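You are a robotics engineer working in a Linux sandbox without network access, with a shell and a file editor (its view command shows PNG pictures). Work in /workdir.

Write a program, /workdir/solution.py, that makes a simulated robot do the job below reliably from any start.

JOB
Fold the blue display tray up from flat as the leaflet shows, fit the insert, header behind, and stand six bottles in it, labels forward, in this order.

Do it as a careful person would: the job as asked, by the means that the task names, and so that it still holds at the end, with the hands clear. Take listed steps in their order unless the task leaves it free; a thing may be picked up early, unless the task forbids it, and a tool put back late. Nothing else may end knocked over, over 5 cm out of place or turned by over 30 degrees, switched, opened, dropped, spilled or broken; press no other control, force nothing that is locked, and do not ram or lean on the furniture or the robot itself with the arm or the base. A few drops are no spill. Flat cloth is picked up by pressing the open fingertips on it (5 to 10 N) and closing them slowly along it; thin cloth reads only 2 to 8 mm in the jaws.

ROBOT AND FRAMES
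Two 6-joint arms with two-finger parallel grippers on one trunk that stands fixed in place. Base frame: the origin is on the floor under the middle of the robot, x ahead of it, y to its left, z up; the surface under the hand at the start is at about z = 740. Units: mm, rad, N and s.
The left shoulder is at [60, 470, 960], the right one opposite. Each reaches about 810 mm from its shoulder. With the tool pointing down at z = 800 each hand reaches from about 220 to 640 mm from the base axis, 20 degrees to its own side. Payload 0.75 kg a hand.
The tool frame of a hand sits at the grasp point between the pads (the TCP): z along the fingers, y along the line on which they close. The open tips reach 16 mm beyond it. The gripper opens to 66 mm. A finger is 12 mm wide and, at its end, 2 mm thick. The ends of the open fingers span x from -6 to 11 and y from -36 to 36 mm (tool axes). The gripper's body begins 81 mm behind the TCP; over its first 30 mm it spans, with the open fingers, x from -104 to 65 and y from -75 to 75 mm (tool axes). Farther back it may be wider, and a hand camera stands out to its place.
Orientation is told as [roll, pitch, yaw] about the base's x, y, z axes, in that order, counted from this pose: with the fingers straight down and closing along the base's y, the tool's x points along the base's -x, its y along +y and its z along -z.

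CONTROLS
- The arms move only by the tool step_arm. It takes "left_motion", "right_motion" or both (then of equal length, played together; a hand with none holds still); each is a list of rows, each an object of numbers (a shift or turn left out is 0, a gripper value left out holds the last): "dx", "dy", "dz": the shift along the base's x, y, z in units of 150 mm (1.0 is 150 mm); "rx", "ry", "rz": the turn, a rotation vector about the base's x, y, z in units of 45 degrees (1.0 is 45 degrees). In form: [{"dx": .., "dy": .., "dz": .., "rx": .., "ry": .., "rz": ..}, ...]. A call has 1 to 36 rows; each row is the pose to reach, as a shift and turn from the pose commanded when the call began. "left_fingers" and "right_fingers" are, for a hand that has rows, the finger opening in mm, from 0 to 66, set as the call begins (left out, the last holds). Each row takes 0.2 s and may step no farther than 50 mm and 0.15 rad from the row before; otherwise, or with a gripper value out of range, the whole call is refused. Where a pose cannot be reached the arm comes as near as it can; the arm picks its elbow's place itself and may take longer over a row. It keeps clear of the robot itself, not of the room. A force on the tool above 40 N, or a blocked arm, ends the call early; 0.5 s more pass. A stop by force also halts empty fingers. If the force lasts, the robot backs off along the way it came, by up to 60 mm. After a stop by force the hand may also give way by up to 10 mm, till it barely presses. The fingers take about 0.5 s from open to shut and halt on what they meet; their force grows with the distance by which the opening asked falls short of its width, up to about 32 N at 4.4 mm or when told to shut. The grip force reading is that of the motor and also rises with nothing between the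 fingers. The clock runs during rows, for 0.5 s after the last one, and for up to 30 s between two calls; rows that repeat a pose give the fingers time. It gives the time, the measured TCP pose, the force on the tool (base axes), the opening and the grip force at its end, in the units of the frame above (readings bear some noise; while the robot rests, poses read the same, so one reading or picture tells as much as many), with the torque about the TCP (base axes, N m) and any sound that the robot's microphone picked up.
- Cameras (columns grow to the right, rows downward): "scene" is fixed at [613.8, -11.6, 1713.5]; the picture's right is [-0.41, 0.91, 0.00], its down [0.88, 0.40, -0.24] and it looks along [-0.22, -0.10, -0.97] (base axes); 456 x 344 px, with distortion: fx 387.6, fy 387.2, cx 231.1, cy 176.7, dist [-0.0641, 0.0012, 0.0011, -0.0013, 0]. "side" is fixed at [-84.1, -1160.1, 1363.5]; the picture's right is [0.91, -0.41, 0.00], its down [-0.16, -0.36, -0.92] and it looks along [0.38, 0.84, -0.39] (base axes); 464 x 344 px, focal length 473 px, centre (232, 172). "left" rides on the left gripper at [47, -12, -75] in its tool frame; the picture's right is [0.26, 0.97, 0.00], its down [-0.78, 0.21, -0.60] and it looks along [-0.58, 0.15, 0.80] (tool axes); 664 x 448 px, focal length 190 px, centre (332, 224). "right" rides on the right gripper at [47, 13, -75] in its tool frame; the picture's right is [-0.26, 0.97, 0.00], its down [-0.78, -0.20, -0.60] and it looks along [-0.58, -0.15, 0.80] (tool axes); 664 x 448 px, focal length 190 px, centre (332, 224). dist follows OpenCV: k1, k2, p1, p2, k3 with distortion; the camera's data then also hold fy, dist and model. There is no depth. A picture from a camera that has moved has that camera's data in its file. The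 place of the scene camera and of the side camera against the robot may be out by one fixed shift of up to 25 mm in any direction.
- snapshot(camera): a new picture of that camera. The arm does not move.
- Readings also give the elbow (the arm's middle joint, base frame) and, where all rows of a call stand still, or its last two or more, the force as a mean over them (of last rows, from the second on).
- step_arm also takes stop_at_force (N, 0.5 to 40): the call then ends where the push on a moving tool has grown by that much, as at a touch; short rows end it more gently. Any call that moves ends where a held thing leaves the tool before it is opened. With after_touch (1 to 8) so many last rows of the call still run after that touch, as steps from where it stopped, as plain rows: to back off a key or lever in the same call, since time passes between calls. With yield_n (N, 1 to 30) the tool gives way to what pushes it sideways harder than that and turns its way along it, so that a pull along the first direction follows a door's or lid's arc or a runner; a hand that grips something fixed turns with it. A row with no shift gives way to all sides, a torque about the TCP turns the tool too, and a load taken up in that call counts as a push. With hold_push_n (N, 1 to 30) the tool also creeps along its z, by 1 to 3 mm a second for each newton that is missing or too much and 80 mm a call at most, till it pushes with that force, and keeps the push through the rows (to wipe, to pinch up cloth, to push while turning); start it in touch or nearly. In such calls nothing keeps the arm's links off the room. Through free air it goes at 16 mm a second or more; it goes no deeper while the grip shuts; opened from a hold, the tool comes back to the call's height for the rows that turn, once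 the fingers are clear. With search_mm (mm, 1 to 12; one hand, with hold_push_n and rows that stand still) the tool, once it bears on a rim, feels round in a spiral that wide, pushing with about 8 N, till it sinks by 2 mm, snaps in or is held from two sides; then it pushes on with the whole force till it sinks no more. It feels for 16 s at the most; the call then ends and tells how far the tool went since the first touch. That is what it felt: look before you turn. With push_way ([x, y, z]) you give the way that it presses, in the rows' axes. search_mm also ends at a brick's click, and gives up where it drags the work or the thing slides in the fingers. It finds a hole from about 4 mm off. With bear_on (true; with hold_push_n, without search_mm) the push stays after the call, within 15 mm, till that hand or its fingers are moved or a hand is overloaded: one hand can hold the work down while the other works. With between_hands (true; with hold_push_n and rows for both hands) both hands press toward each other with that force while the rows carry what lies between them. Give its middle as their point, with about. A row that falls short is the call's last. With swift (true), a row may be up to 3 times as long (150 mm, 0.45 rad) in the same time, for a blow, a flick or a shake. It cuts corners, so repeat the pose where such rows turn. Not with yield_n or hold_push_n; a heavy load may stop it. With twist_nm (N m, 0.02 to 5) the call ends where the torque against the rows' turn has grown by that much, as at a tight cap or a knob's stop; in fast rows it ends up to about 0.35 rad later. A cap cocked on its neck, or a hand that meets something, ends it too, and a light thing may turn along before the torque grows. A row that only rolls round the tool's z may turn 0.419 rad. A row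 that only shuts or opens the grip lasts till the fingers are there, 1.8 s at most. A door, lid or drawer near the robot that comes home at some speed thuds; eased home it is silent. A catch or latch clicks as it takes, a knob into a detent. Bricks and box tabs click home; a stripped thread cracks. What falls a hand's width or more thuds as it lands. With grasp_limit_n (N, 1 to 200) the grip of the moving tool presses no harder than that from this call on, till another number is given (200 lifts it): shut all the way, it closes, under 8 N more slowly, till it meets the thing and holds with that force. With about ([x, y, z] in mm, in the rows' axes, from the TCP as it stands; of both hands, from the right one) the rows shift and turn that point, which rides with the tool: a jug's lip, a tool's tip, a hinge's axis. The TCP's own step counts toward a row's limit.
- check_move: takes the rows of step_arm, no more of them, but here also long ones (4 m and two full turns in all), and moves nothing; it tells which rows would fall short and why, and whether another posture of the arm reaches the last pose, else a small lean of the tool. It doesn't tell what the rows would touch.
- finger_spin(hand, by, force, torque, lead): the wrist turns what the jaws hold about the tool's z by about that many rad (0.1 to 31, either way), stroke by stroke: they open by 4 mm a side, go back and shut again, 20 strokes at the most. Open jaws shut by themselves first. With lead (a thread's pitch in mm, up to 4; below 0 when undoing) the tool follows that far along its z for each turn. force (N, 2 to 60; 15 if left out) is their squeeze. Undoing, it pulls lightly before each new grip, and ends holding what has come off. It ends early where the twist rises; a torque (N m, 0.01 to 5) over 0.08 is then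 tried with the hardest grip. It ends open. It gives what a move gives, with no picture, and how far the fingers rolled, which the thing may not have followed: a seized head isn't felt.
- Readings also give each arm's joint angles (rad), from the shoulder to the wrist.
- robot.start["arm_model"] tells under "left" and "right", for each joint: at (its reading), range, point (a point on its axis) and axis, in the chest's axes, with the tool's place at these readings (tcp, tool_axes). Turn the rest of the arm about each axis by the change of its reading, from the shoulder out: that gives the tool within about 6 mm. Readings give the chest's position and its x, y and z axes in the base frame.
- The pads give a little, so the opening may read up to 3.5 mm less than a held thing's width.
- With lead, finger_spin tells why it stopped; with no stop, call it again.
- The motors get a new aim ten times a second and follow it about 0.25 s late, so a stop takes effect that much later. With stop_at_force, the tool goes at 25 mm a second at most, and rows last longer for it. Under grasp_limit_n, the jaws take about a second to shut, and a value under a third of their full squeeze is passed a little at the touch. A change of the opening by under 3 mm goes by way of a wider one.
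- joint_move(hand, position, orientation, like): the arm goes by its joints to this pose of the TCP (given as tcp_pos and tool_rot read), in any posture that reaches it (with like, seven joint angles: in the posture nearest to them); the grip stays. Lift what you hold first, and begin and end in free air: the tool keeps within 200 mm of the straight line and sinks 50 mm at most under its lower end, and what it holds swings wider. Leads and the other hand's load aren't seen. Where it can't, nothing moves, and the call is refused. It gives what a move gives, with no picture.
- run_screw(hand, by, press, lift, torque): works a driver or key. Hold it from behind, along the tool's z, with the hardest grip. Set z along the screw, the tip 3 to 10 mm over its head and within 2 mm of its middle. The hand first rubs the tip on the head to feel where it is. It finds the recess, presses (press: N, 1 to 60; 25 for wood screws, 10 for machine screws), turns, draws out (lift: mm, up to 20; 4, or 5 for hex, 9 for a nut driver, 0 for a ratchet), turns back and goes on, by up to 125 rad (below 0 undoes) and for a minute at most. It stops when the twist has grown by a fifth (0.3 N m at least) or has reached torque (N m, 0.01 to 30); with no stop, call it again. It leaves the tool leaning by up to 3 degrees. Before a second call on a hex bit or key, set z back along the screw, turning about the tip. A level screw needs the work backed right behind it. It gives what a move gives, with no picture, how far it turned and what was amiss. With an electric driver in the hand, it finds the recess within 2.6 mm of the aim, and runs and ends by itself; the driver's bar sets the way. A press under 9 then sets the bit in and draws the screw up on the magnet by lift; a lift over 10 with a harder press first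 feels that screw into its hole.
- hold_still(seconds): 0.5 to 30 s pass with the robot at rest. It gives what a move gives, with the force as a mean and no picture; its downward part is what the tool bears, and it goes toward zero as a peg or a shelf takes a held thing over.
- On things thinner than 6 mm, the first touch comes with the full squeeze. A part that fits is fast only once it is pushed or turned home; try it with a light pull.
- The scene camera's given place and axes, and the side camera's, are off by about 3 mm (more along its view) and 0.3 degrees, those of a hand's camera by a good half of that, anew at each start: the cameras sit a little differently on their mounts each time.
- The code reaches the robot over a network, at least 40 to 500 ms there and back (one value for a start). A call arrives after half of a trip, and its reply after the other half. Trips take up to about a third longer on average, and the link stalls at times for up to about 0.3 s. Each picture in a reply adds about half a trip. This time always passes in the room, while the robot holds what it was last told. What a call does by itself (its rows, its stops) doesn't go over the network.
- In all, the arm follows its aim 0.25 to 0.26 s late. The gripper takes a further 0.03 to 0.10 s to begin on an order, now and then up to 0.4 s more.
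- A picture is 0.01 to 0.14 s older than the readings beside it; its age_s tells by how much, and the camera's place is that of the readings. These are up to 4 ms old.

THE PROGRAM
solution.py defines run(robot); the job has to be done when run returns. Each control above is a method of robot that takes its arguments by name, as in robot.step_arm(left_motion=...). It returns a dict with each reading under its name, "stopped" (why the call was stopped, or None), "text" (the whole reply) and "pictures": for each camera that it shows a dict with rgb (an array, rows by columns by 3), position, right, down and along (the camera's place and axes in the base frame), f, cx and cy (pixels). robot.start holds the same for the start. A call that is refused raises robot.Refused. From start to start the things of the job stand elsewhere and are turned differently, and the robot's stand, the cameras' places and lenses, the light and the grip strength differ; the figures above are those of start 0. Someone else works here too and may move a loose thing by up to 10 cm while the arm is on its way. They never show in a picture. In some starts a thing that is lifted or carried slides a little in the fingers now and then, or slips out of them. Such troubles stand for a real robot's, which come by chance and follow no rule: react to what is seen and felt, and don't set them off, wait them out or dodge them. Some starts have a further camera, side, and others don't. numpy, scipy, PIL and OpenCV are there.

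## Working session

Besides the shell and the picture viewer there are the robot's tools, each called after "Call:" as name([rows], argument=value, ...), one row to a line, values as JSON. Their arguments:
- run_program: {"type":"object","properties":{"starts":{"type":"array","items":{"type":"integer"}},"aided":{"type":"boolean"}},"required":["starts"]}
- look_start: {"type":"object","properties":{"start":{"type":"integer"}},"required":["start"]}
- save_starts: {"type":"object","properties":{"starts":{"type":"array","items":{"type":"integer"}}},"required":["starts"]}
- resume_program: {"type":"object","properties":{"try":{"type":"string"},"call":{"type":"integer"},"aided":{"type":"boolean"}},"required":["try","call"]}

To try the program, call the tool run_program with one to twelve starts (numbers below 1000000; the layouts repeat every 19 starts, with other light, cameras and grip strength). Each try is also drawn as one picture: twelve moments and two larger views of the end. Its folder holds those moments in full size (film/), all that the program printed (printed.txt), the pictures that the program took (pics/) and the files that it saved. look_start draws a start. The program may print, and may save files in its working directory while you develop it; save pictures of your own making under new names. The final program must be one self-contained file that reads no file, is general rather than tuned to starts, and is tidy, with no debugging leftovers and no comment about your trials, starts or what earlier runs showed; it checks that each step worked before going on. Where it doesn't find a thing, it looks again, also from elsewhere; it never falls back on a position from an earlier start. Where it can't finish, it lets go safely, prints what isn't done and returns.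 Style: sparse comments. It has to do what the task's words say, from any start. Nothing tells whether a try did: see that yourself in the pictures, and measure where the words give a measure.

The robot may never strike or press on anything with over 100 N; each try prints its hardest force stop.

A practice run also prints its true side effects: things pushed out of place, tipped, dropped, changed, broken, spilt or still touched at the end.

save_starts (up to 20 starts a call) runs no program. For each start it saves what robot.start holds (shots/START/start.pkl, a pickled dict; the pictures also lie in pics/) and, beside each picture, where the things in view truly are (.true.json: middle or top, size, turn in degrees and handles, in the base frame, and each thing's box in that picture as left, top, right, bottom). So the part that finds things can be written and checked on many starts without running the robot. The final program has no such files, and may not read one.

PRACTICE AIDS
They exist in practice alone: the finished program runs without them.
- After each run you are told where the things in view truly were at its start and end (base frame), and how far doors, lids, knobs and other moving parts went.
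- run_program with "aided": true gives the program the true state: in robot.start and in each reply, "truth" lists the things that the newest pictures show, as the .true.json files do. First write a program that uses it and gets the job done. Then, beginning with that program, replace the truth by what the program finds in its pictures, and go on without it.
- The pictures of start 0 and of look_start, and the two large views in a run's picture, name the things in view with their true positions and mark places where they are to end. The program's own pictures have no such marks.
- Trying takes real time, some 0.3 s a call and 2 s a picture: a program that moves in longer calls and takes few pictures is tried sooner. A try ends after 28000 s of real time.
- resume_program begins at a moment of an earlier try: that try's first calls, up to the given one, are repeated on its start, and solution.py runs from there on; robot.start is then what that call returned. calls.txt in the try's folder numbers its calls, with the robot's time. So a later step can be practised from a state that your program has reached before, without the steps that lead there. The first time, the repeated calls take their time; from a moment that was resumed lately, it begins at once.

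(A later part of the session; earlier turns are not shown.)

```bash
cd /workdir && wc -l src/*.py && cat build sol && cat src/a_base.py src/b_cam.py src/c_hand.py
```

```text
  134 src/a_base.py
  160 src/b_cam.py
  169 src/c_hand.py
  171 src/d2_model.py
  170 src/d3_things.py
   75 src/d_tray.py
   85 src/e_rig.py
  470 src/f_fold.py
  337 src/g_bottles.py
  125 src/h_insert.py
  166 src/i_job.py
 2062 total
#!/usr/bin/env python3
import glob,re,subprocess
s=''.join(open(f).read() for f in sorted(glob.glob('/workdir/src/*.py')))
s=''.join(l for l in s.splitlines(True) if not re.match(r'\s*log\(',l))
assert not re.search(r'\b(tell|brief|log)\(',s)
compile(s,'solution.py','exec')
open('/workdir/solution.py','w').write(s)
print(len(s.splitlines()),'lines')
#!/bin/bash
printf "exec(open('/workdir/dev/devlib.py').read())\ndef run(robot): dev_run(robot,lambda r:play(r,$1))\n" > /workdir/solution.py
import contextlib
import copy
import functools
import itertools

import numpy as np
import cv2
from scipy.ndimage import map_coordinates
from scipy.optimize import least_squares
from scipy.spatial.transform import Rotation

TABLE = 740.0
CARD = 1.6
UP = np.array([0.0, 0.0, 1.0])
DOWN = np.diag([-1.0, 1.0, -1.0])
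rad = np.radians


class Failed(Exception):
    """A step did not work."""


class Slipped(Failed):
    """What the fingers touched has left them."""


def rx(a):
    c, s = np.cos(a), np.sin(a)
    return np.array([[1, 0, 0], [0, c, -s], [0, s, c]])


def ry(a):
    c, s = np.cos(a), np.sin(a)
    return np.array([[c, 0, s], [0, 1, 0], [-s, 0, c]])


def rz(a):
    c, s = np.cos(a), np.sin(a)
    return np.array([[c, -s, 0], [s, c, 0], [0, 0, 1]])


def expm(v):
    return cv2.Rodrigues(np.array(v, float))[0]


def logm(R):
    return Rotation.from_matrix(R).as_rotvec()


def vec(*v):
    return np.array(v, float)


def unit(v):
    return np.asarray(v, float) / np.linalg.norm(v)


def wrap(a):
    return (a + np.pi) % (2 * np.pi) - np.pi


def heading(R):
    return np.arctan2(R[1, 0], R[0, 0])


def jacobian(f, x, steps):
    f0 = f(x)
    return f0, np.array([(f(x + d) - f0) / h for d, h in zip(np.diag(steps), steps)]).T


# ---------------------------------------------------------------- kinematics

SHOULDER = {"left": vec(60, 470, 960), "right": vec(60, -470, 960)}
UPPER, FORE, HAND = vec(60, 0, 300), 300.0, 199.8
Q_LOW = vec(-3.0, -1.75, 0.33, -2.95, -1.75, -2.95)
Q_HIGH = vec(3.0, 1.19, 3.0, 2.95, 2.12, 2.95)
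TIP = vec(4.0, 0.0, 16.0)


def chain(side, q):
    """Elbow, wrist and tool rotation."""
    base = rz(q[0])
    elbow = SHOULDER[side] + base @ ry(q[1]) @ UPPER
    fore = base @ ry(q[1] + q[2])
    return elbow, elbow + fore[:, 2] * FORE, fore @ rz(q[3]) @ ry(q[4]) @ rz(q[5])


def forward(side, q):
    _, wrist, R = chain(side, q)
    return wrist + R[:, 2] * HAND, R


def inverse(side, p, R, near=None):
    w = p - R[:, 2] * HAND - SHOULDER[side]
    upper, bend = np.linalg.norm(UPPER), np.arctan2(UPPER[0], UPPER[2])
    e = np.arccos(np.clip((w @ w - upper ** 2 - FORE ** 2) / (2 * upper * FORE), -1, 1))
    q0 = np.arctan2(w[1], w[0])
    q1 = np.arctan2(np.hypot(w[0], w[1]), w[2]) - np.arctan2(FORE * np.sin(e), upper + FORE * np.cos(e)) - bend
    M = (rz(q0) @ ry(q1 + e + bend)).T @ R
    q = vec(q0, q1, e + bend, np.arctan2(M[1, 2], M[0, 2]), np.arccos(np.clip(M[2, 2], -1, 1)),
            np.arctan2(M[2, 1], -M[2, 0]))
    if near is not None:
        other = vec(*q[:3], wrap(q[3] + np.pi), -q[4], wrap(q[5] + np.pi))
        if np.abs(other - near)[3:5].sum() < np.abs(q - near)[3:5].sum():
            return other
    return q


def in_range(q, margin=0.0):
    return bool(np.all(q > Q_LOW + margin) and np.all(q < Q_HIGH - margin))


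def gravity(side, q):
    """Rough torques of the arm's own weight on shoulder, elbow, roll and pitch joints (N m)."""
    elbow, wrist, R = chain(side, q)
    across, fore = rz(q[0])[:, 1], (wrist - elbow) / FORE
    pitch = (rz(q[0]) @ ry(q[1] + q[2]) @ rz(q[3]))[:, 1]
    hand = wrist + R[:, 2] * 90
    arms = [0.4 * (elbow - SHOULDER[side]) + 0.9 * ((elbow + wrist) / 2 + hand - 2 * SHOULDER[side]),
            0.9 * ((wrist - elbow) / 2 + hand - elbow), 0.9 * (hand - wrist), 0.9 * (hand - wrist)]
    return vec(*[0.00981 * (a[0] * ax[1] - a[1] * ax[0]) for a, ax in zip(arms, (across, across, fore, pitch))])


# joint zeros, sag under the arm's weight, tool offset, base offset
CAL_SD = np.r_[[0.015] * 3, [0.05] * 3, [0.003, 0.004, 0.015, 0.015], [1.5] * 3, [0.02] * 3, [2.5] * 3, [0.004] * 3]


def actual(side, q, cal):
    """Where the tool really is when the joints read q."""
    q = q + cal[:6]
    q[1:5] += cal[6:10] * gravity(side, q)
    p, R = forward(side, q)
    tilt = expm(cal[19:22])
    return SHOULDER[side] + tilt @ (p + R @ cal[10:13] - SHOULDER[side]) + cal[16:19], tilt @ R @ expm(cal[13:16])


# ---------------------------------------------------------------- cameras

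def nominal_mount(side):
    s = 1 if side == "right" else -1
    u, _, v = np.linalg.svd(np.array([[-0.256 * s, 0.9667, 0], [-0.7755, -0.2055 * s, -0.597],
                                      [-0.5771, -0.1528 * s, 0.8023]]).T)
    return vec(47.2, 12.5 * s, -75), u @ v


def ramp(v, low, high):
    return np.clip((v - low) / (high - low), 0, 1)


def grid(xs, ys, step, z):
    x, y = np.meshgrid(np.arange(*xs, step), np.arange(*ys, step), indexing="ij")
    return np.stack([x, y, np.full(x.shape, z)], -1).astype(float)


def circle(radius, count, z=0.0):
    a = np.arange(count) * 2 * np.pi / count
    return np.c_[radius * np.cos(a), radius * np.sin(a), np.full(count, z)]


class View:
    """A picture with its camera's pose."""

    def __init__(self, pic, p=None, R=None):
        self.rgb = np.asarray(pic["rgb"])
        self.f, self.c = vec(pic["f"], pic.get("fy", pic["f"])), vec(pic["cx"] - 0.5, pic["cy"] - 0.5)
        self.dist = pic.get("dist")
        self.p = np.array(pic["position"], float) if p is None else p
        self.R = np.column_stack([pic["right"], pic["down"], pic["along"]]) if R is None else R
        self.soft = cv2.GaussianBlur(self.rgb.astype(np.float32), (0, 0), 0.6)
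        self.h, self.w = self.rgb.shape[:2]
        self.free = np.ones((self.h, self.w), np.float32)

    def project(self, X, p=None, R=None):
        Y = (X - (self.p if p is None else p)) @ (self.R if R is None else R)
        u = Y[..., :2] / np.maximum(Y[..., 2:], 1e-3)
        if self.dist is not None:
            r = np.minimum((u * u).sum(-1, keepdims=True), 2.0)
            u = u * (1 + r * (self.dist[0] + r * self.dist[1]))
        return u * self.f + self.c

    def rays(self, u):
        v = d = (np.asarray(u, float) - self.c) / self.f
        if self.dist is not None:
            for _ in range(4):
                r = (v * v).sum(-1, keepdims=True)
                v = d / (1 + r * (self.dist[0] + r * self.dist[1]))
        return np.concatenate([v, np.ones_like(v[..., :1])], -1) @ self.R.T

    def on_plane(self, u, z):
        d = self.rays(u)
        return self.p + d * (z - self.p[2]) / np.minimum(d[..., 2:], -1e-6)

    def sample(self, image, u, order=1):
        u = np.clip(u, -10, 5000)
        if image.ndim == 3:
            return np.stack([self.sample(image[..., k], u, order) for k in range(image.shape[2])], -1)
        return map_coordinates(image, [u[..., 1], u[..., 0]], order=order, cval=0)

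    def at(self, image, X):
        """The image's values at these points of the room; 0 where they are not in view."""
        u = np.round(self.project(X)).clip(-1, 5000).astype(int)
        seen = (u >= 0).all(-1) & (u < (self.w, self.h)).all(-1)
        return (image * self.free)[u[..., 1] * seen, u[..., 0] * seen] * seen

    def crop(self, X, margin):
        part, u = copy.copy(self), self.project(X)
        low = np.clip(u.min(0) - margin, 0, (self.w - 16, self.h - 16)).astype(int)
        high = np.clip(u.max(0) + margin, low + 16, (self.w, self.h)).astype(int)
        box = slice(low[1], high[1]), slice(low[0], high[0])
        part.rgb, part.soft, part.free, part.c = self.rgb[box], self.soft[box], self.free[box], self.c - low
        part.w, part.h, part.table = *(high - low), self.table
        return part

    def table(self):
        """The colour of the bare table."""
        X = grid((280, 620), (-560, 520), 10, TABLE).reshape(-1, 3)
        colours = np.stack([self.at(self.soft[..., k], X) for k in range(3)], 1)
        colours = colours[(colours[:, 0] > 90) & (colours[:, 2] < 1.5 * colours[:, 0])]
        return np.median(colours, 0) if len(colours) > 20 else vec(170, 180, 200)

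    def blueness(self):
        return (self.soft[..., 2] - self.soft[..., 0]) / (self.soft[..., 2] + self.soft[..., 0] + 20)

    def warmth(self):
        return (self.table[2] - self.table[0]) / (self.table[2] + self.table[0] + 20) - self.blueness()

    def greenness(self):
        r, g, b = np.moveaxis(self.soft / self.table, -1, 0)
        return ramp((g - np.maximum(r, b)) / (g + 0.1), 0.05, 0.22)


def peak(score, strength):
    """Sub-sample place of each row's best score."""
    k = np.clip(score.argmax(1), 1, score.shape[1] - 2)
    i = np.arange(len(k))
    a, b, c = strength[i, k - 1], strength[i, k], strength[i, k + 1]
    return k + np.clip(0.5 * (a - c) / np.minimum(a - 2 * b + c, -1e-3), -1, 1)


def robust_fit(residual, x, steps, prior_sd, scale, sd=1.0, rounds=4):
    """Gauss-Newton with Cauchy weights and a prior at zero; gives x, residuals, information."""
    for _ in range(rounds):
        r, J = jacobian(residual, x, steps)
        w = 1 / (1 + (r / scale) ** 2) / sd ** 2
        info = J.T @ (J * w[:, None])
        x = x - np.linalg.solve(info + np.diag(prior_sd ** -2.0), J.T @ (w * r) + x / prior_sd ** 2)
    return x, residual(x), info


def fit_mount(pic, side, width):
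    """The camera's place on its hand, from the outline of the fingers in its picture."""
    p0, R0 = nominal_mount(side)
    view = View(pic, p0, R0)
    corners = np.array([[9.2, 0, 16.15], [-1.05, 0, 16.15], [-25.2, 6.3, -55], [21, 25, -42]])
    kind = np.repeat([0, 1, 2], [4, 20, 14])
    part = np.r_[np.linspace(0.25, 0.75, 4), np.linspace(0.05, 0.75, 20), np.linspace(0.04, 0.6, 14)]
    a, b = corners[[0, 1, 0]][kind], corners[[1, 2, 3]][kind]
    X, T = a + (b - a) * part[:, None] + [0, width / 2, 0], (b - a) * 0.01
    X, T = np.vstack([X, X * [1, -1, 1]]), np.vstack([T, T * [1, -1, 1]])
    outward = np.r_[np.where(kind == 2, 1, -1), np.where(kind == 2, -1, 1)]
    x = np.zeros(6)

    def seen(x, X):
        return view.project(X, p0 + x[:3], expm(x[3:]) @ R0)

    for reach in (12, 7, 3, 2):
        u = seen(x, X)
        t = seen(x, X + T) - u
        n = np.c_[t[:, 1], -t[:, 0]] * (outward / np.linalg.norm(t, axis=1))[:, None]
        s = np.arange(-reach - 3, reach + 3.1, 0.25)
        v = view.sample(view.soft[..., 2], u[:, None] + n[:, None] * s[:, None])
        rise = v[:, 14:-10] - v[:, 10:-14]
        score = rise * (v[:, :-24] < 0.62 * v[:, 24:])
        ok = score.max(1) > 8
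        goal = u + n * (0.25 * peak(score, rise) - reach)[:, None]
        x, _, _ = robust_fit(lambda x: ((seen(x, X) - goal) * n).sum(1)[ok], x, [0.01] * 3 + [1e-5] * 3,
                             vec(2, 2, 2.5, 0.003, 0.003, 0.003), reach / 4, 0.6)
    return p0 + x[:3], expm(x[3:]) @ R0


def finger_mask(view, mount, width):
    """1 where the hand's own fingers do not cover the picture."""
    free = np.ones((view.h, view.w), np.uint8)
    tip = [[9.2, 0, 16.2], [-1.1, 0, 16.2]]
    bars = (tip + [[-25.5, 6.3, -55], [-25.5, 27, -55], [-17, 6, -55], [0, 0, 0]],
            tip + [[21, 25, -42], [22, 4, -42], [15, 4, -45], [0, 0, 0]],
            [[x, y, z] for y in (4.5, 26) for x, z in ((21, -41), (26.5, -46), (28, -53), (25, -64), (14, -48), (14, -64))],
            [[x, y, z] for y in (5, 26) for x, z in ((-26, -54), (25, -59), (25, -80), (-5, -80), (-26, -66))])
    for bar in bars:
        for s in (1, -1):
            u = view.project((np.array(bar) + [0, width / 2, 0]) * [1, s, 1], *mount)
            cv2.fillConvexPoly(free, cv2.convexHull(np.clip(u, -3000, 3000).astype(np.int32)), 0)
    return cv2.erode(free, np.ones((5, 5), np.uint8)).astype(np.float32)


# ---------------------------------------------------------------- hands

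PLAY = vec(3.6, 11.3, 7.6, 2, 1.5, 4) * 1e-3
SAG = vec(2.4, 2.5, 14, 7) * 1e-3
GIVE = vec(4, 4, 4, 8, 4, 8) * 1e-3
HULL = np.array([(4, y, 16) for y in (-35, 35)] + [(x, y, -77) for x in (-24, 24) for y in (-77, 77)]
                + [(x, y, z) for x, z in ((66, -72), (-120, -97)) for y in (-26, 26)], float)


def pieces(a, b, step, turn):
    return int(np.ceil(max(1, np.linalg.norm(b[0] - a[0]) / step, np.linalg.norm(logm(b[1] @ a[1].T)) / turn)))


def between(a, b, n):
    spin = logm(b[1] @ a[1].T)
    return [(a[0] + (b[0] - a[0]) * k / n, expm(spin * k / n) @ a[1]) for k in range(1, n + 1)]


class Hand:
    """One arm. Poses are true poses; friction and sag in the joints are made up for."""

    def __init__(self, robot, side):
        self.robot, self.side = robot, side
        self.sign = 1 if side == "right" else -1
        self.cal = np.zeros(len(CAL_SD))
        self.q = None
        self.read(robot.start)
        p, R = forward(side, self.q - np.r_[0, SAG * gravity(side, self.q), 0])
        self.command, self.goal = (p, DOWN if np.linalg.norm(logm(R @ DOWN.T)) < 0.04 else R), self.q.copy()
        self.way = np.zeros(6)
        self.push, self.contact, self.loading = np.zeros(3), TIP, False
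        self.mount = fit_mount(robot.start["pictures"][side], side, self.width)

    def read(self, reply):
        side = self.side
        joints = np.array(reply[side + "_joint angles"])[[0, 1, 3, 4, 5, 6]] * [self.sign, 1, 1, self.sign, 1, self.sign]
        R = Rotation.from_euler("xyz", reply[side + "_tool_rot"]).as_matrix() @ DOWN
        self.q = inverse(side, np.array(reply[side + "_tcp_pos"]), R, joints)
        self.width, self.grip = reply[side + "_width"], reply[side + "_finger_force"]
        self.force = np.array(reply[side + "_ft_force"])

    def pose(self):
        return actual(self.side, self.q, self.cal)

    def aim(self):
        return actual(self.side, self.goal, self.cal)

    def point(self, offset=TIP):
        p, R = self.pose()
        return p + R @ offset

    def joints(self, p, R, near=None):
        """The joint readings at which the tool is truly at this pose."""
        q = inverse(self.side, p, R, near)
        for _ in range(4):
            (pr, Rr), (pa, Ra) = forward(self.side, q), actual(self.side, q, self.cal)
            q = inverse(self.side, pr + p - pa, R @ Ra.T @ Rr, q)
        return q

    def room(self, *poses):
        """How far the joints stay from their limits, and the wrist from being straight, in all these poses."""
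        Q = np.array([self.joints(*pose) for pose in poses])
        return min((Q - Q_LOW).min(), (Q_HIGH - Q).min(), Q[:, 4].min() - 0.2, 1.9 - abs(Q[:, 3]).max())

    def plan(self, poses, step=30.0, turn=0.12):
        """Joint goals along straight lines through the poses."""
        last, goals = self.aim(), [self.goal]
        for pose in poses:
            for p, R in between(last, pose, pieces(last, pose, step, turn)):
                goals.append(self.joints(p, R, goals[-1]))
                if not in_range(goals[-1], -0.03):
                    raise Failed(f"the {self.side} arm cannot reach {np.round(p)}")
            last = pose
        return goals[1:]

    def route(self, p, R, clear=0.0, load=()):
        """Poses on a way up, across and down; across, no part of the hand or its load is lower than clear."""
        hull = np.vstack([HULL, *load])

        def raised(p, R):
            return p + UP * max(TABLE + clear - (p[2] + hull @ R[2]).min(), 0), R

        first, last = raised(*self.aim()), raised(p, R)
        q0, q1 = self.joints(*first, self.goal), self.joints(*last)
        w0, w1 = chain(self.side, q0)[1], chain(self.side, q1)[1]
        n, poses = int(max(abs(q1 - q0)[3:].max() / 0.3, np.linalg.norm(w1 - w0) / 90)) + 1, [first]
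        for t in np.arange(1, n) / n:
            q = inverse(self.side, w0 + (w1 - w0) * t - UP * HAND, DOWN)
            q[3:] = (q0 + (q1 - q0) * t)[3:]
            poses.append(raised(*actual(self.side, q, self.cal)))
        return poses + [last, (p, R)]

    def torques(self, q):
        """What the joints must add (N m) for the hand to push with the force wanted."""
        def work(q):
            p, R = forward(self.side, q)
            return (p + R @ self.contact) @ self.push / 1000
        return jacobian(work, q, np.full(6, 1e-5))[1] if self.push.any() else np.zeros(6)

    def bear(self, force=(0, 0, 0), contact=None):
        """From the next move on, this point of the hand pushes with that force."""
        self.push, self.contact = np.array(force, float), self.contact if contact is None else contact
        self.loading = self.push.any()

    def lead(self, q):
        """The command for a joint goal; each joint is led by its sag and by its friction's dead band."""
        torque = self.torques(q)
        if self.loading:
            loaded = np.minimum(abs(torque) / 0.5, 1)
            self.way = self.way * (1 - loaded) + np.sign(torque) * loaded
        else:
            self.way = np.clip(self.way + (q - self.goal) / 0.001, -1, 1)
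        self.goal, self.loading = q, False
        led = q + self.way * PLAY + torque * GIVE
        led[1:5] -= SAG * gravity(self.side, q)
        return forward(self.side, np.clip(led, Q_LOW, Q_HIGH))

    def rows(self, commands):
        (p0, R0), self.command = self.command, commands[-1]
        values = [[*(p - p0) / 150, *logm(R @ R0.T) / (np.pi / 4)] for p, R in commands]
        return [dict(zip(("dx", "dy", "dz", "rx", "ry", "rz"), map(float, v))) for v in values]

    def learn(self, focus=TIP):
        """Takes what the hand, at rest in free air, still lacks of its goal as an error of the command."""
        (p, R), (p1, R1) = self.aim(), self.pose()
        if np.linalg.norm(logm(R @ R1.T)) < 0.02:
            p1, R1 = p1 + (R1 - R) @ focus, R
        if np.linalg.norm(p1 - p) < 30:
            self.command = self.command[0] + p1 - p, R1 @ R.T @ self.command[1]
            self.goal = self.joints(p1, R1, self.goal)

    def resync(self):
        """After a stop the command is the measured pose."""
        self.command, self.goal, self.way = forward(self.side, self.q), self.q.copy(), np.zeros(6)
        self.bear()

    def lag(self):
        """How far the fingertips stand above their goal."""
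        p, R = self.aim()
        return (self.point() - p - R @ TIP)[2]

    def bearing(self, p):
        """The heading from the shoulder to a point."""
        return np.arctan2(*(p - SHOULDER[self.side])[1::-1])

    def glide(self, first, last, pivot):
        """The room and the poses of the best level way: the pivot goes straight, the hand turns about the upright."""
        a, b = (p + R @ pivot for p, R in (first, last))
        turn, ways = heading(last[1] @ first[1].T), []
        for spin in (turn, turn - 2 * np.pi * np.sign(turn + 1e-9)):
            turned = [(t, rz(spin * ramp(t, 0.15, 0.9)) @ first[1]) for t in np.linspace(0, 1, 5 + int(abs(spin) / 0.3))]
            poses = [(a + (b - a) * t - R @ pivot, R) for t, R in turned[:-1]] + [last]
            jump = abs(np.diff([self.joints(*pose)[5] for pose in poses])).max()
            ways.append((self.room(*poses) - (jump > 2) - 0.001 * abs(spin), poses))
            if ways[0][0] > 0.05:
                break
        return max(ways, key=lambda way: way[0])

    def look(self):
        pic = self.robot.snapshot(camera=self.side)["pictures"][self.side]
        view = View(pic, *self.camera(self.q, self.cal))
        view.hand, view.q, view.free = self, self.q.copy(), finger_mask(view, self.mount, self.width)
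        return view

    def camera(self, q, cal):
        p, R = actual(self.side, q, cal)
        return p + R @ self.mount[0], R @ self.mount[1]
```

```bash
cd /workdir && cat src/e_rig.py src/i_job.py
```

```text
# ---------------------------------------------------------------- moving

def tool(yaw=0.0, lean=0.0, toward=None):
    """Fingers down and closing along yaw + 90 degrees, then leaned so that they point toward a heading."""
    toward = yaw if toward is None else toward
    return expm(lean * vec(np.sin(toward), -np.cos(toward), 0)) @ rz(yaw) @ DOWN


def tool_yaw(R):
    return np.arctan2(-R[0, 1], R[1, 1])


def above(pose, height):
    return pose[0] + UP * height, pose[1]


class Rig:
    def __init__(self, robot):
        self.robot = robot
        self.left, self.right = self.hands = [Hand(robot, "left"), Hand(robot, "right")]
        self.clicks = 0

    def move(self, hand, *poses, fingers=None, step=30.0, turn=0.11, rest=1, learn=False, **options):
        """Moves a hand along straight lines through the poses."""
        goals, commands = hand.plan(poses, step, turn), [hand.command]
        for goal in goals + goals[-1:] * rest:
            command = hand.lead(goal)
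            commands += between(commands[-1], command, pieces(commands[-1], command, 48, 0.14))
        if fingers is not None:
            options[hand.side + "_fingers"] = float(fingers)
        for first in range(1, len(commands), 36):
            try:
                reply = self.robot.step_arm(**{hand.side + "_motion": hand.rows(commands[first:first + 36])}, **options)
            except self.robot.Refused as refusal:
                hand.resync()
                hand.command = commands[first - 1]
                raise Failed(str(refusal))
            self.clicks += str(reply.get("heard")).count("click")
            for each in self.hands:
                each.read(reply)
                if reply["stopped"]:
                    each.resync()
            if reply["stopped"]:
                raise (Slipped if "left the tool" in reply["stopped"] else Failed)(reply["stopped"])
            if "out of reach" in reply["text"]:
                hand.resync()
                raise Failed(f"the {hand.side} arm fell short")
        if learn:
            hand.learn()

    def travel(self, hand, p, R, clear=0.0, load=(), **options):
        self.move(hand, *hand.route(p, R, clear, load), step=42, turn=0.13, learn=True, **options)

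    def place(self, hand, p, R, focus=TIP):
        """Goes to a pose in free air and corrects if it is well off it."""
        for tolerance in (2.2, 3.0, 0):
            self.move(hand, (p, R))
            hand.learn(focus)
            if np.linalg.norm(hand.point(focus) - p - R @ focus) < tolerance:
                break

    def home(self, hand):
        self.travel(hand, vec(250, -560 * hand.sign, TABLE + 230), DOWN, 150, fingers=66, grasp_limit_n=200)

    def aside(self, hand):
        self.travel(hand, vec(330, -300 * hand.sign, TABLE + 190), DOWN, 150)

    def gaze(self, hand, target, distance, yaw=None, lean=0.0, toward=0.0, clear=140.0):
        """Takes a picture of a point; the hand leans outward as far as it needs to."""
        out = hand.bearing(target)
        yaw = out if yaw is None else yaw
        for more in np.arange(0, 1.1, 0.08):
            R = tool(0, more, out) @ DOWN @ tool(yaw, lean, toward)
            ray = R @ unit([-0.12, 0, 1])
            p = target - ray * distance - R @ hand.mount[0]
            p += ray * min((p[2] + HULL @ R[2]).min() - TABLE - clear, 0) / -ray[2]
            if hand.room((p, R)) > 0.06:
                self.travel(hand, p, R, clear, fingers=66, grasp_limit_n=200, rest=2)
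                return hand.look()
        raise Failed(f"the {hand.side} hand cannot look at {np.round(target)}")

    def scene(self):
        return View(self.robot.snapshot(camera="scene")["pictures"]["scene"])


# ---------------------------------------------------------------- the job

class Job:
    def __init__(self, robot):
        self.rig = Rig(robot)
        self.folder, self.bottles, self.insert = Folder(self.rig), Bottles(self.rig), Insert(self.rig)
        self.sightings, self.blanks = [], []

    def sight(self, hand, distance, clear, *turns):
        """Looks at the flat blank with the hand turned in several ways, and fits the arm's errors to what it sees."""
        folder, good = self.folder, 0
        for yaw, lean, toward in turns:
            view = self.rig.gaze(hand, frame(folder.tray).origin, distance, yaw, lean, toward, clear)
            tray, _ = spot_tray(view, folder.tray)
            pose = vec(*[tray[name] for name in PLACE])
            seen = sight_blank(view, pose)
            log("sight", hand.side, pose, seen and "%.2f" % seen[3])
            if seen is None or seen[3] < 0.5:
                continue
            good += 1
            self.sightings.append((view, len(self.blanks) - 1, seen))
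            self.blanks, errors = calibrate(self.rig.hands, self.sightings, self.blanks)
            if abs(errors).max() > 6:
                self.sightings[-1] = view, len(self.blanks), seen
                self.blanks, errors = calibrate(self.rig.hands, self.sightings, self.blanks + [pose])
            folder.tray.update(zip(PLACE, self.blanks[-1]))
            log("cal", len(self.blanks), tell(folder.tray), abs(errors).max(1))
        if good < 2:
            raise Failed("the blank's outline was not seen well")

    def new_blank(self):
        self.blanks.append(vec(*[self.folder.tray[name] for name in PLACE]))

    def learn_arms(self):
        for hand in self.rig.hands:
            self.rig.home(hand)
        self.folder.tray, misfit = spot_tray(self.rig.scene(), self.folder.tray)
        if misfit > 0.12:
            self.folder.find()
        self.new_blank()
        for hand in self.rig.hands[::-1]:
            out = hand.bearing(frame(self.folder.tray).origin)
            self.sight(hand, 300, 140, (out, 0, 0), (out + 0.9, 0.2, out + 1.2), (out - 0.9, 0.2, out - 1.2))
            self.rig.home(hand)

    def clear_bottles(self):
        self.bottles.clear_away()
        self.rig.home(self.rig.left)

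    def find_insert(self):
        self.rig.home(self.rig.right)
        score, pose = spot_insert(self.rig.scene())
        self.insert.find(pose[0] if pose else vec(480, -480))

    def clear_insert(self):
        self.find_insert()
        p, R = self.insert.pose
        if any(x < 600 and y > -400 for x, y, _ in SLAB @ R.T + p):
            self.insert.set_aside()

    def square_blank(self):
        folder, rig = self.folder, self.rig
        for _ in range(8):
            folder.see(rig.right, {}, x=60, z=190)
            if folder.settled(WALL_STATIONS[1], 15):
                break
        else:
            raise Failed("the blank does not slide")
        rig.aside(rig.left)
        self.new_blank()
        half = np.pi / 2
        self.sight(rig.right, 200, 60, (0, 0.5, half), (-0.5, 0.1, 0), (half, 0.3, half))
        rig.home(rig.right)
        self.sight(rig.left, 200, 60, (-half, 0.3, -half), (0, 0.5, -half), (half, 0.35, -half))
        rig.travel(rig.left, frame(folder.tray).at(-260, 0, 140), rig.left.aim()[1], 100)

    def right_ears(self):
        folder, rig = self.folder, self.rig
        rig.aside(rig.right)
        folder.hold(rig.left, EAR_STATION)
        folder.fold_ears(rig.right)
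        folder.let_go(rig.left)

    def end(self, hand, holder, station, sweep_station=None):
        folder, rig = self.folder, self.rig
        if not folder.is_shut(hand):
            rig.aside(hand)
            folder.hold(holder, station)
            folder.fold_ears(hand)
            if sweep_station:
                folder.draw_to(holder, sweep_station)
                folder.see(hand, {})
            folder.close_end(hand, holder)
            folder.let_go(holder)
        rig.aside(holder)
        folder.lock_end(hand)

    def fit_insert(self):
        rig, folder = self.rig, self.folder
        rig.home(rig.left)
        self.find_insert()
        folder.see(rig.right, {}, x=60)
        self.insert.fit(level(*[folder.tray[name] for name in PLACE], CARD))
        rig.home(rig.right)

    def fill(self):
        bottles = self.bottles
        bottles.insert = self.insert.find(self.insert.pose[0], self.rig.left, CARD, bottles.empty)
        bottles.survey()
        while bottles.empty:
            bottles.stand_in()
        self.rig.home(self.rig.left)

    def stand_back(self):
        """Puts down what the hands hold, opens them and takes them away from the work."""
        rig = self.rig
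        for carrier in (self.bottles, self.insert):
            with contextlib.suppress(Failed):
                carrier.put_back()
            carrier.grip = None
        self.bottles.loose, self.folder.held = [], None
        for hand in rig.hands:
            hand.bear()
            p, R = hand.pose()
            if hand.point()[2] < TABLE + 130:
                with contextlib.suppress(Failed):
                    rig.move(hand, (p + UP * 2, R), fingers=min(hand.width + 14, 66), grasp_limit_n=200, rest=2)
                with contextlib.suppress(Failed):
                    rig.move(hand, (p + UP * 60, R))
        for hand in rig.hands:
            with contextlib.suppress(Failed):
                rig.home(hand)

    def attempt(self, name, step):
        for _ in range(8):
            try:
                step()
                return True
            except (Failed, ValueError, cv2.error) as problem:
                print(f"{name}: {problem}")
                self.stand_back()
        return False

    def steps(self):
        rig, folder = self.rig, self.folder
        return [("finding the blank", self.learn_arms),
                ("moving the bottles aside", self.clear_bottles),
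                ("moving the insert aside", self.clear_insert),
                ("squaring the blank", self.square_blank),
                ("the back wall", lambda: folder.raise_wall(1)),
                ("the front wall", lambda: folder.raise_wall(-1)),
                ("the right ears", self.right_ears),
                ("the left end", lambda: self.end(rig.left, rig.right, EAR_STATION, BEND_STATION)),
                ("the right end", lambda: self.end(rig.right, rig.left, LAST_STATION)),
                ("the insert", self.fit_insert),
                ("the bottles", self.fill)]


def run(robot):
    job = Job(robot)
    steps = job.steps()
    while steps and job.attempt(*steps[0]):
        steps.pop(0)
    print("Not done: " + ", ".join(name for name, _ in steps) if steps else "Done.")
```

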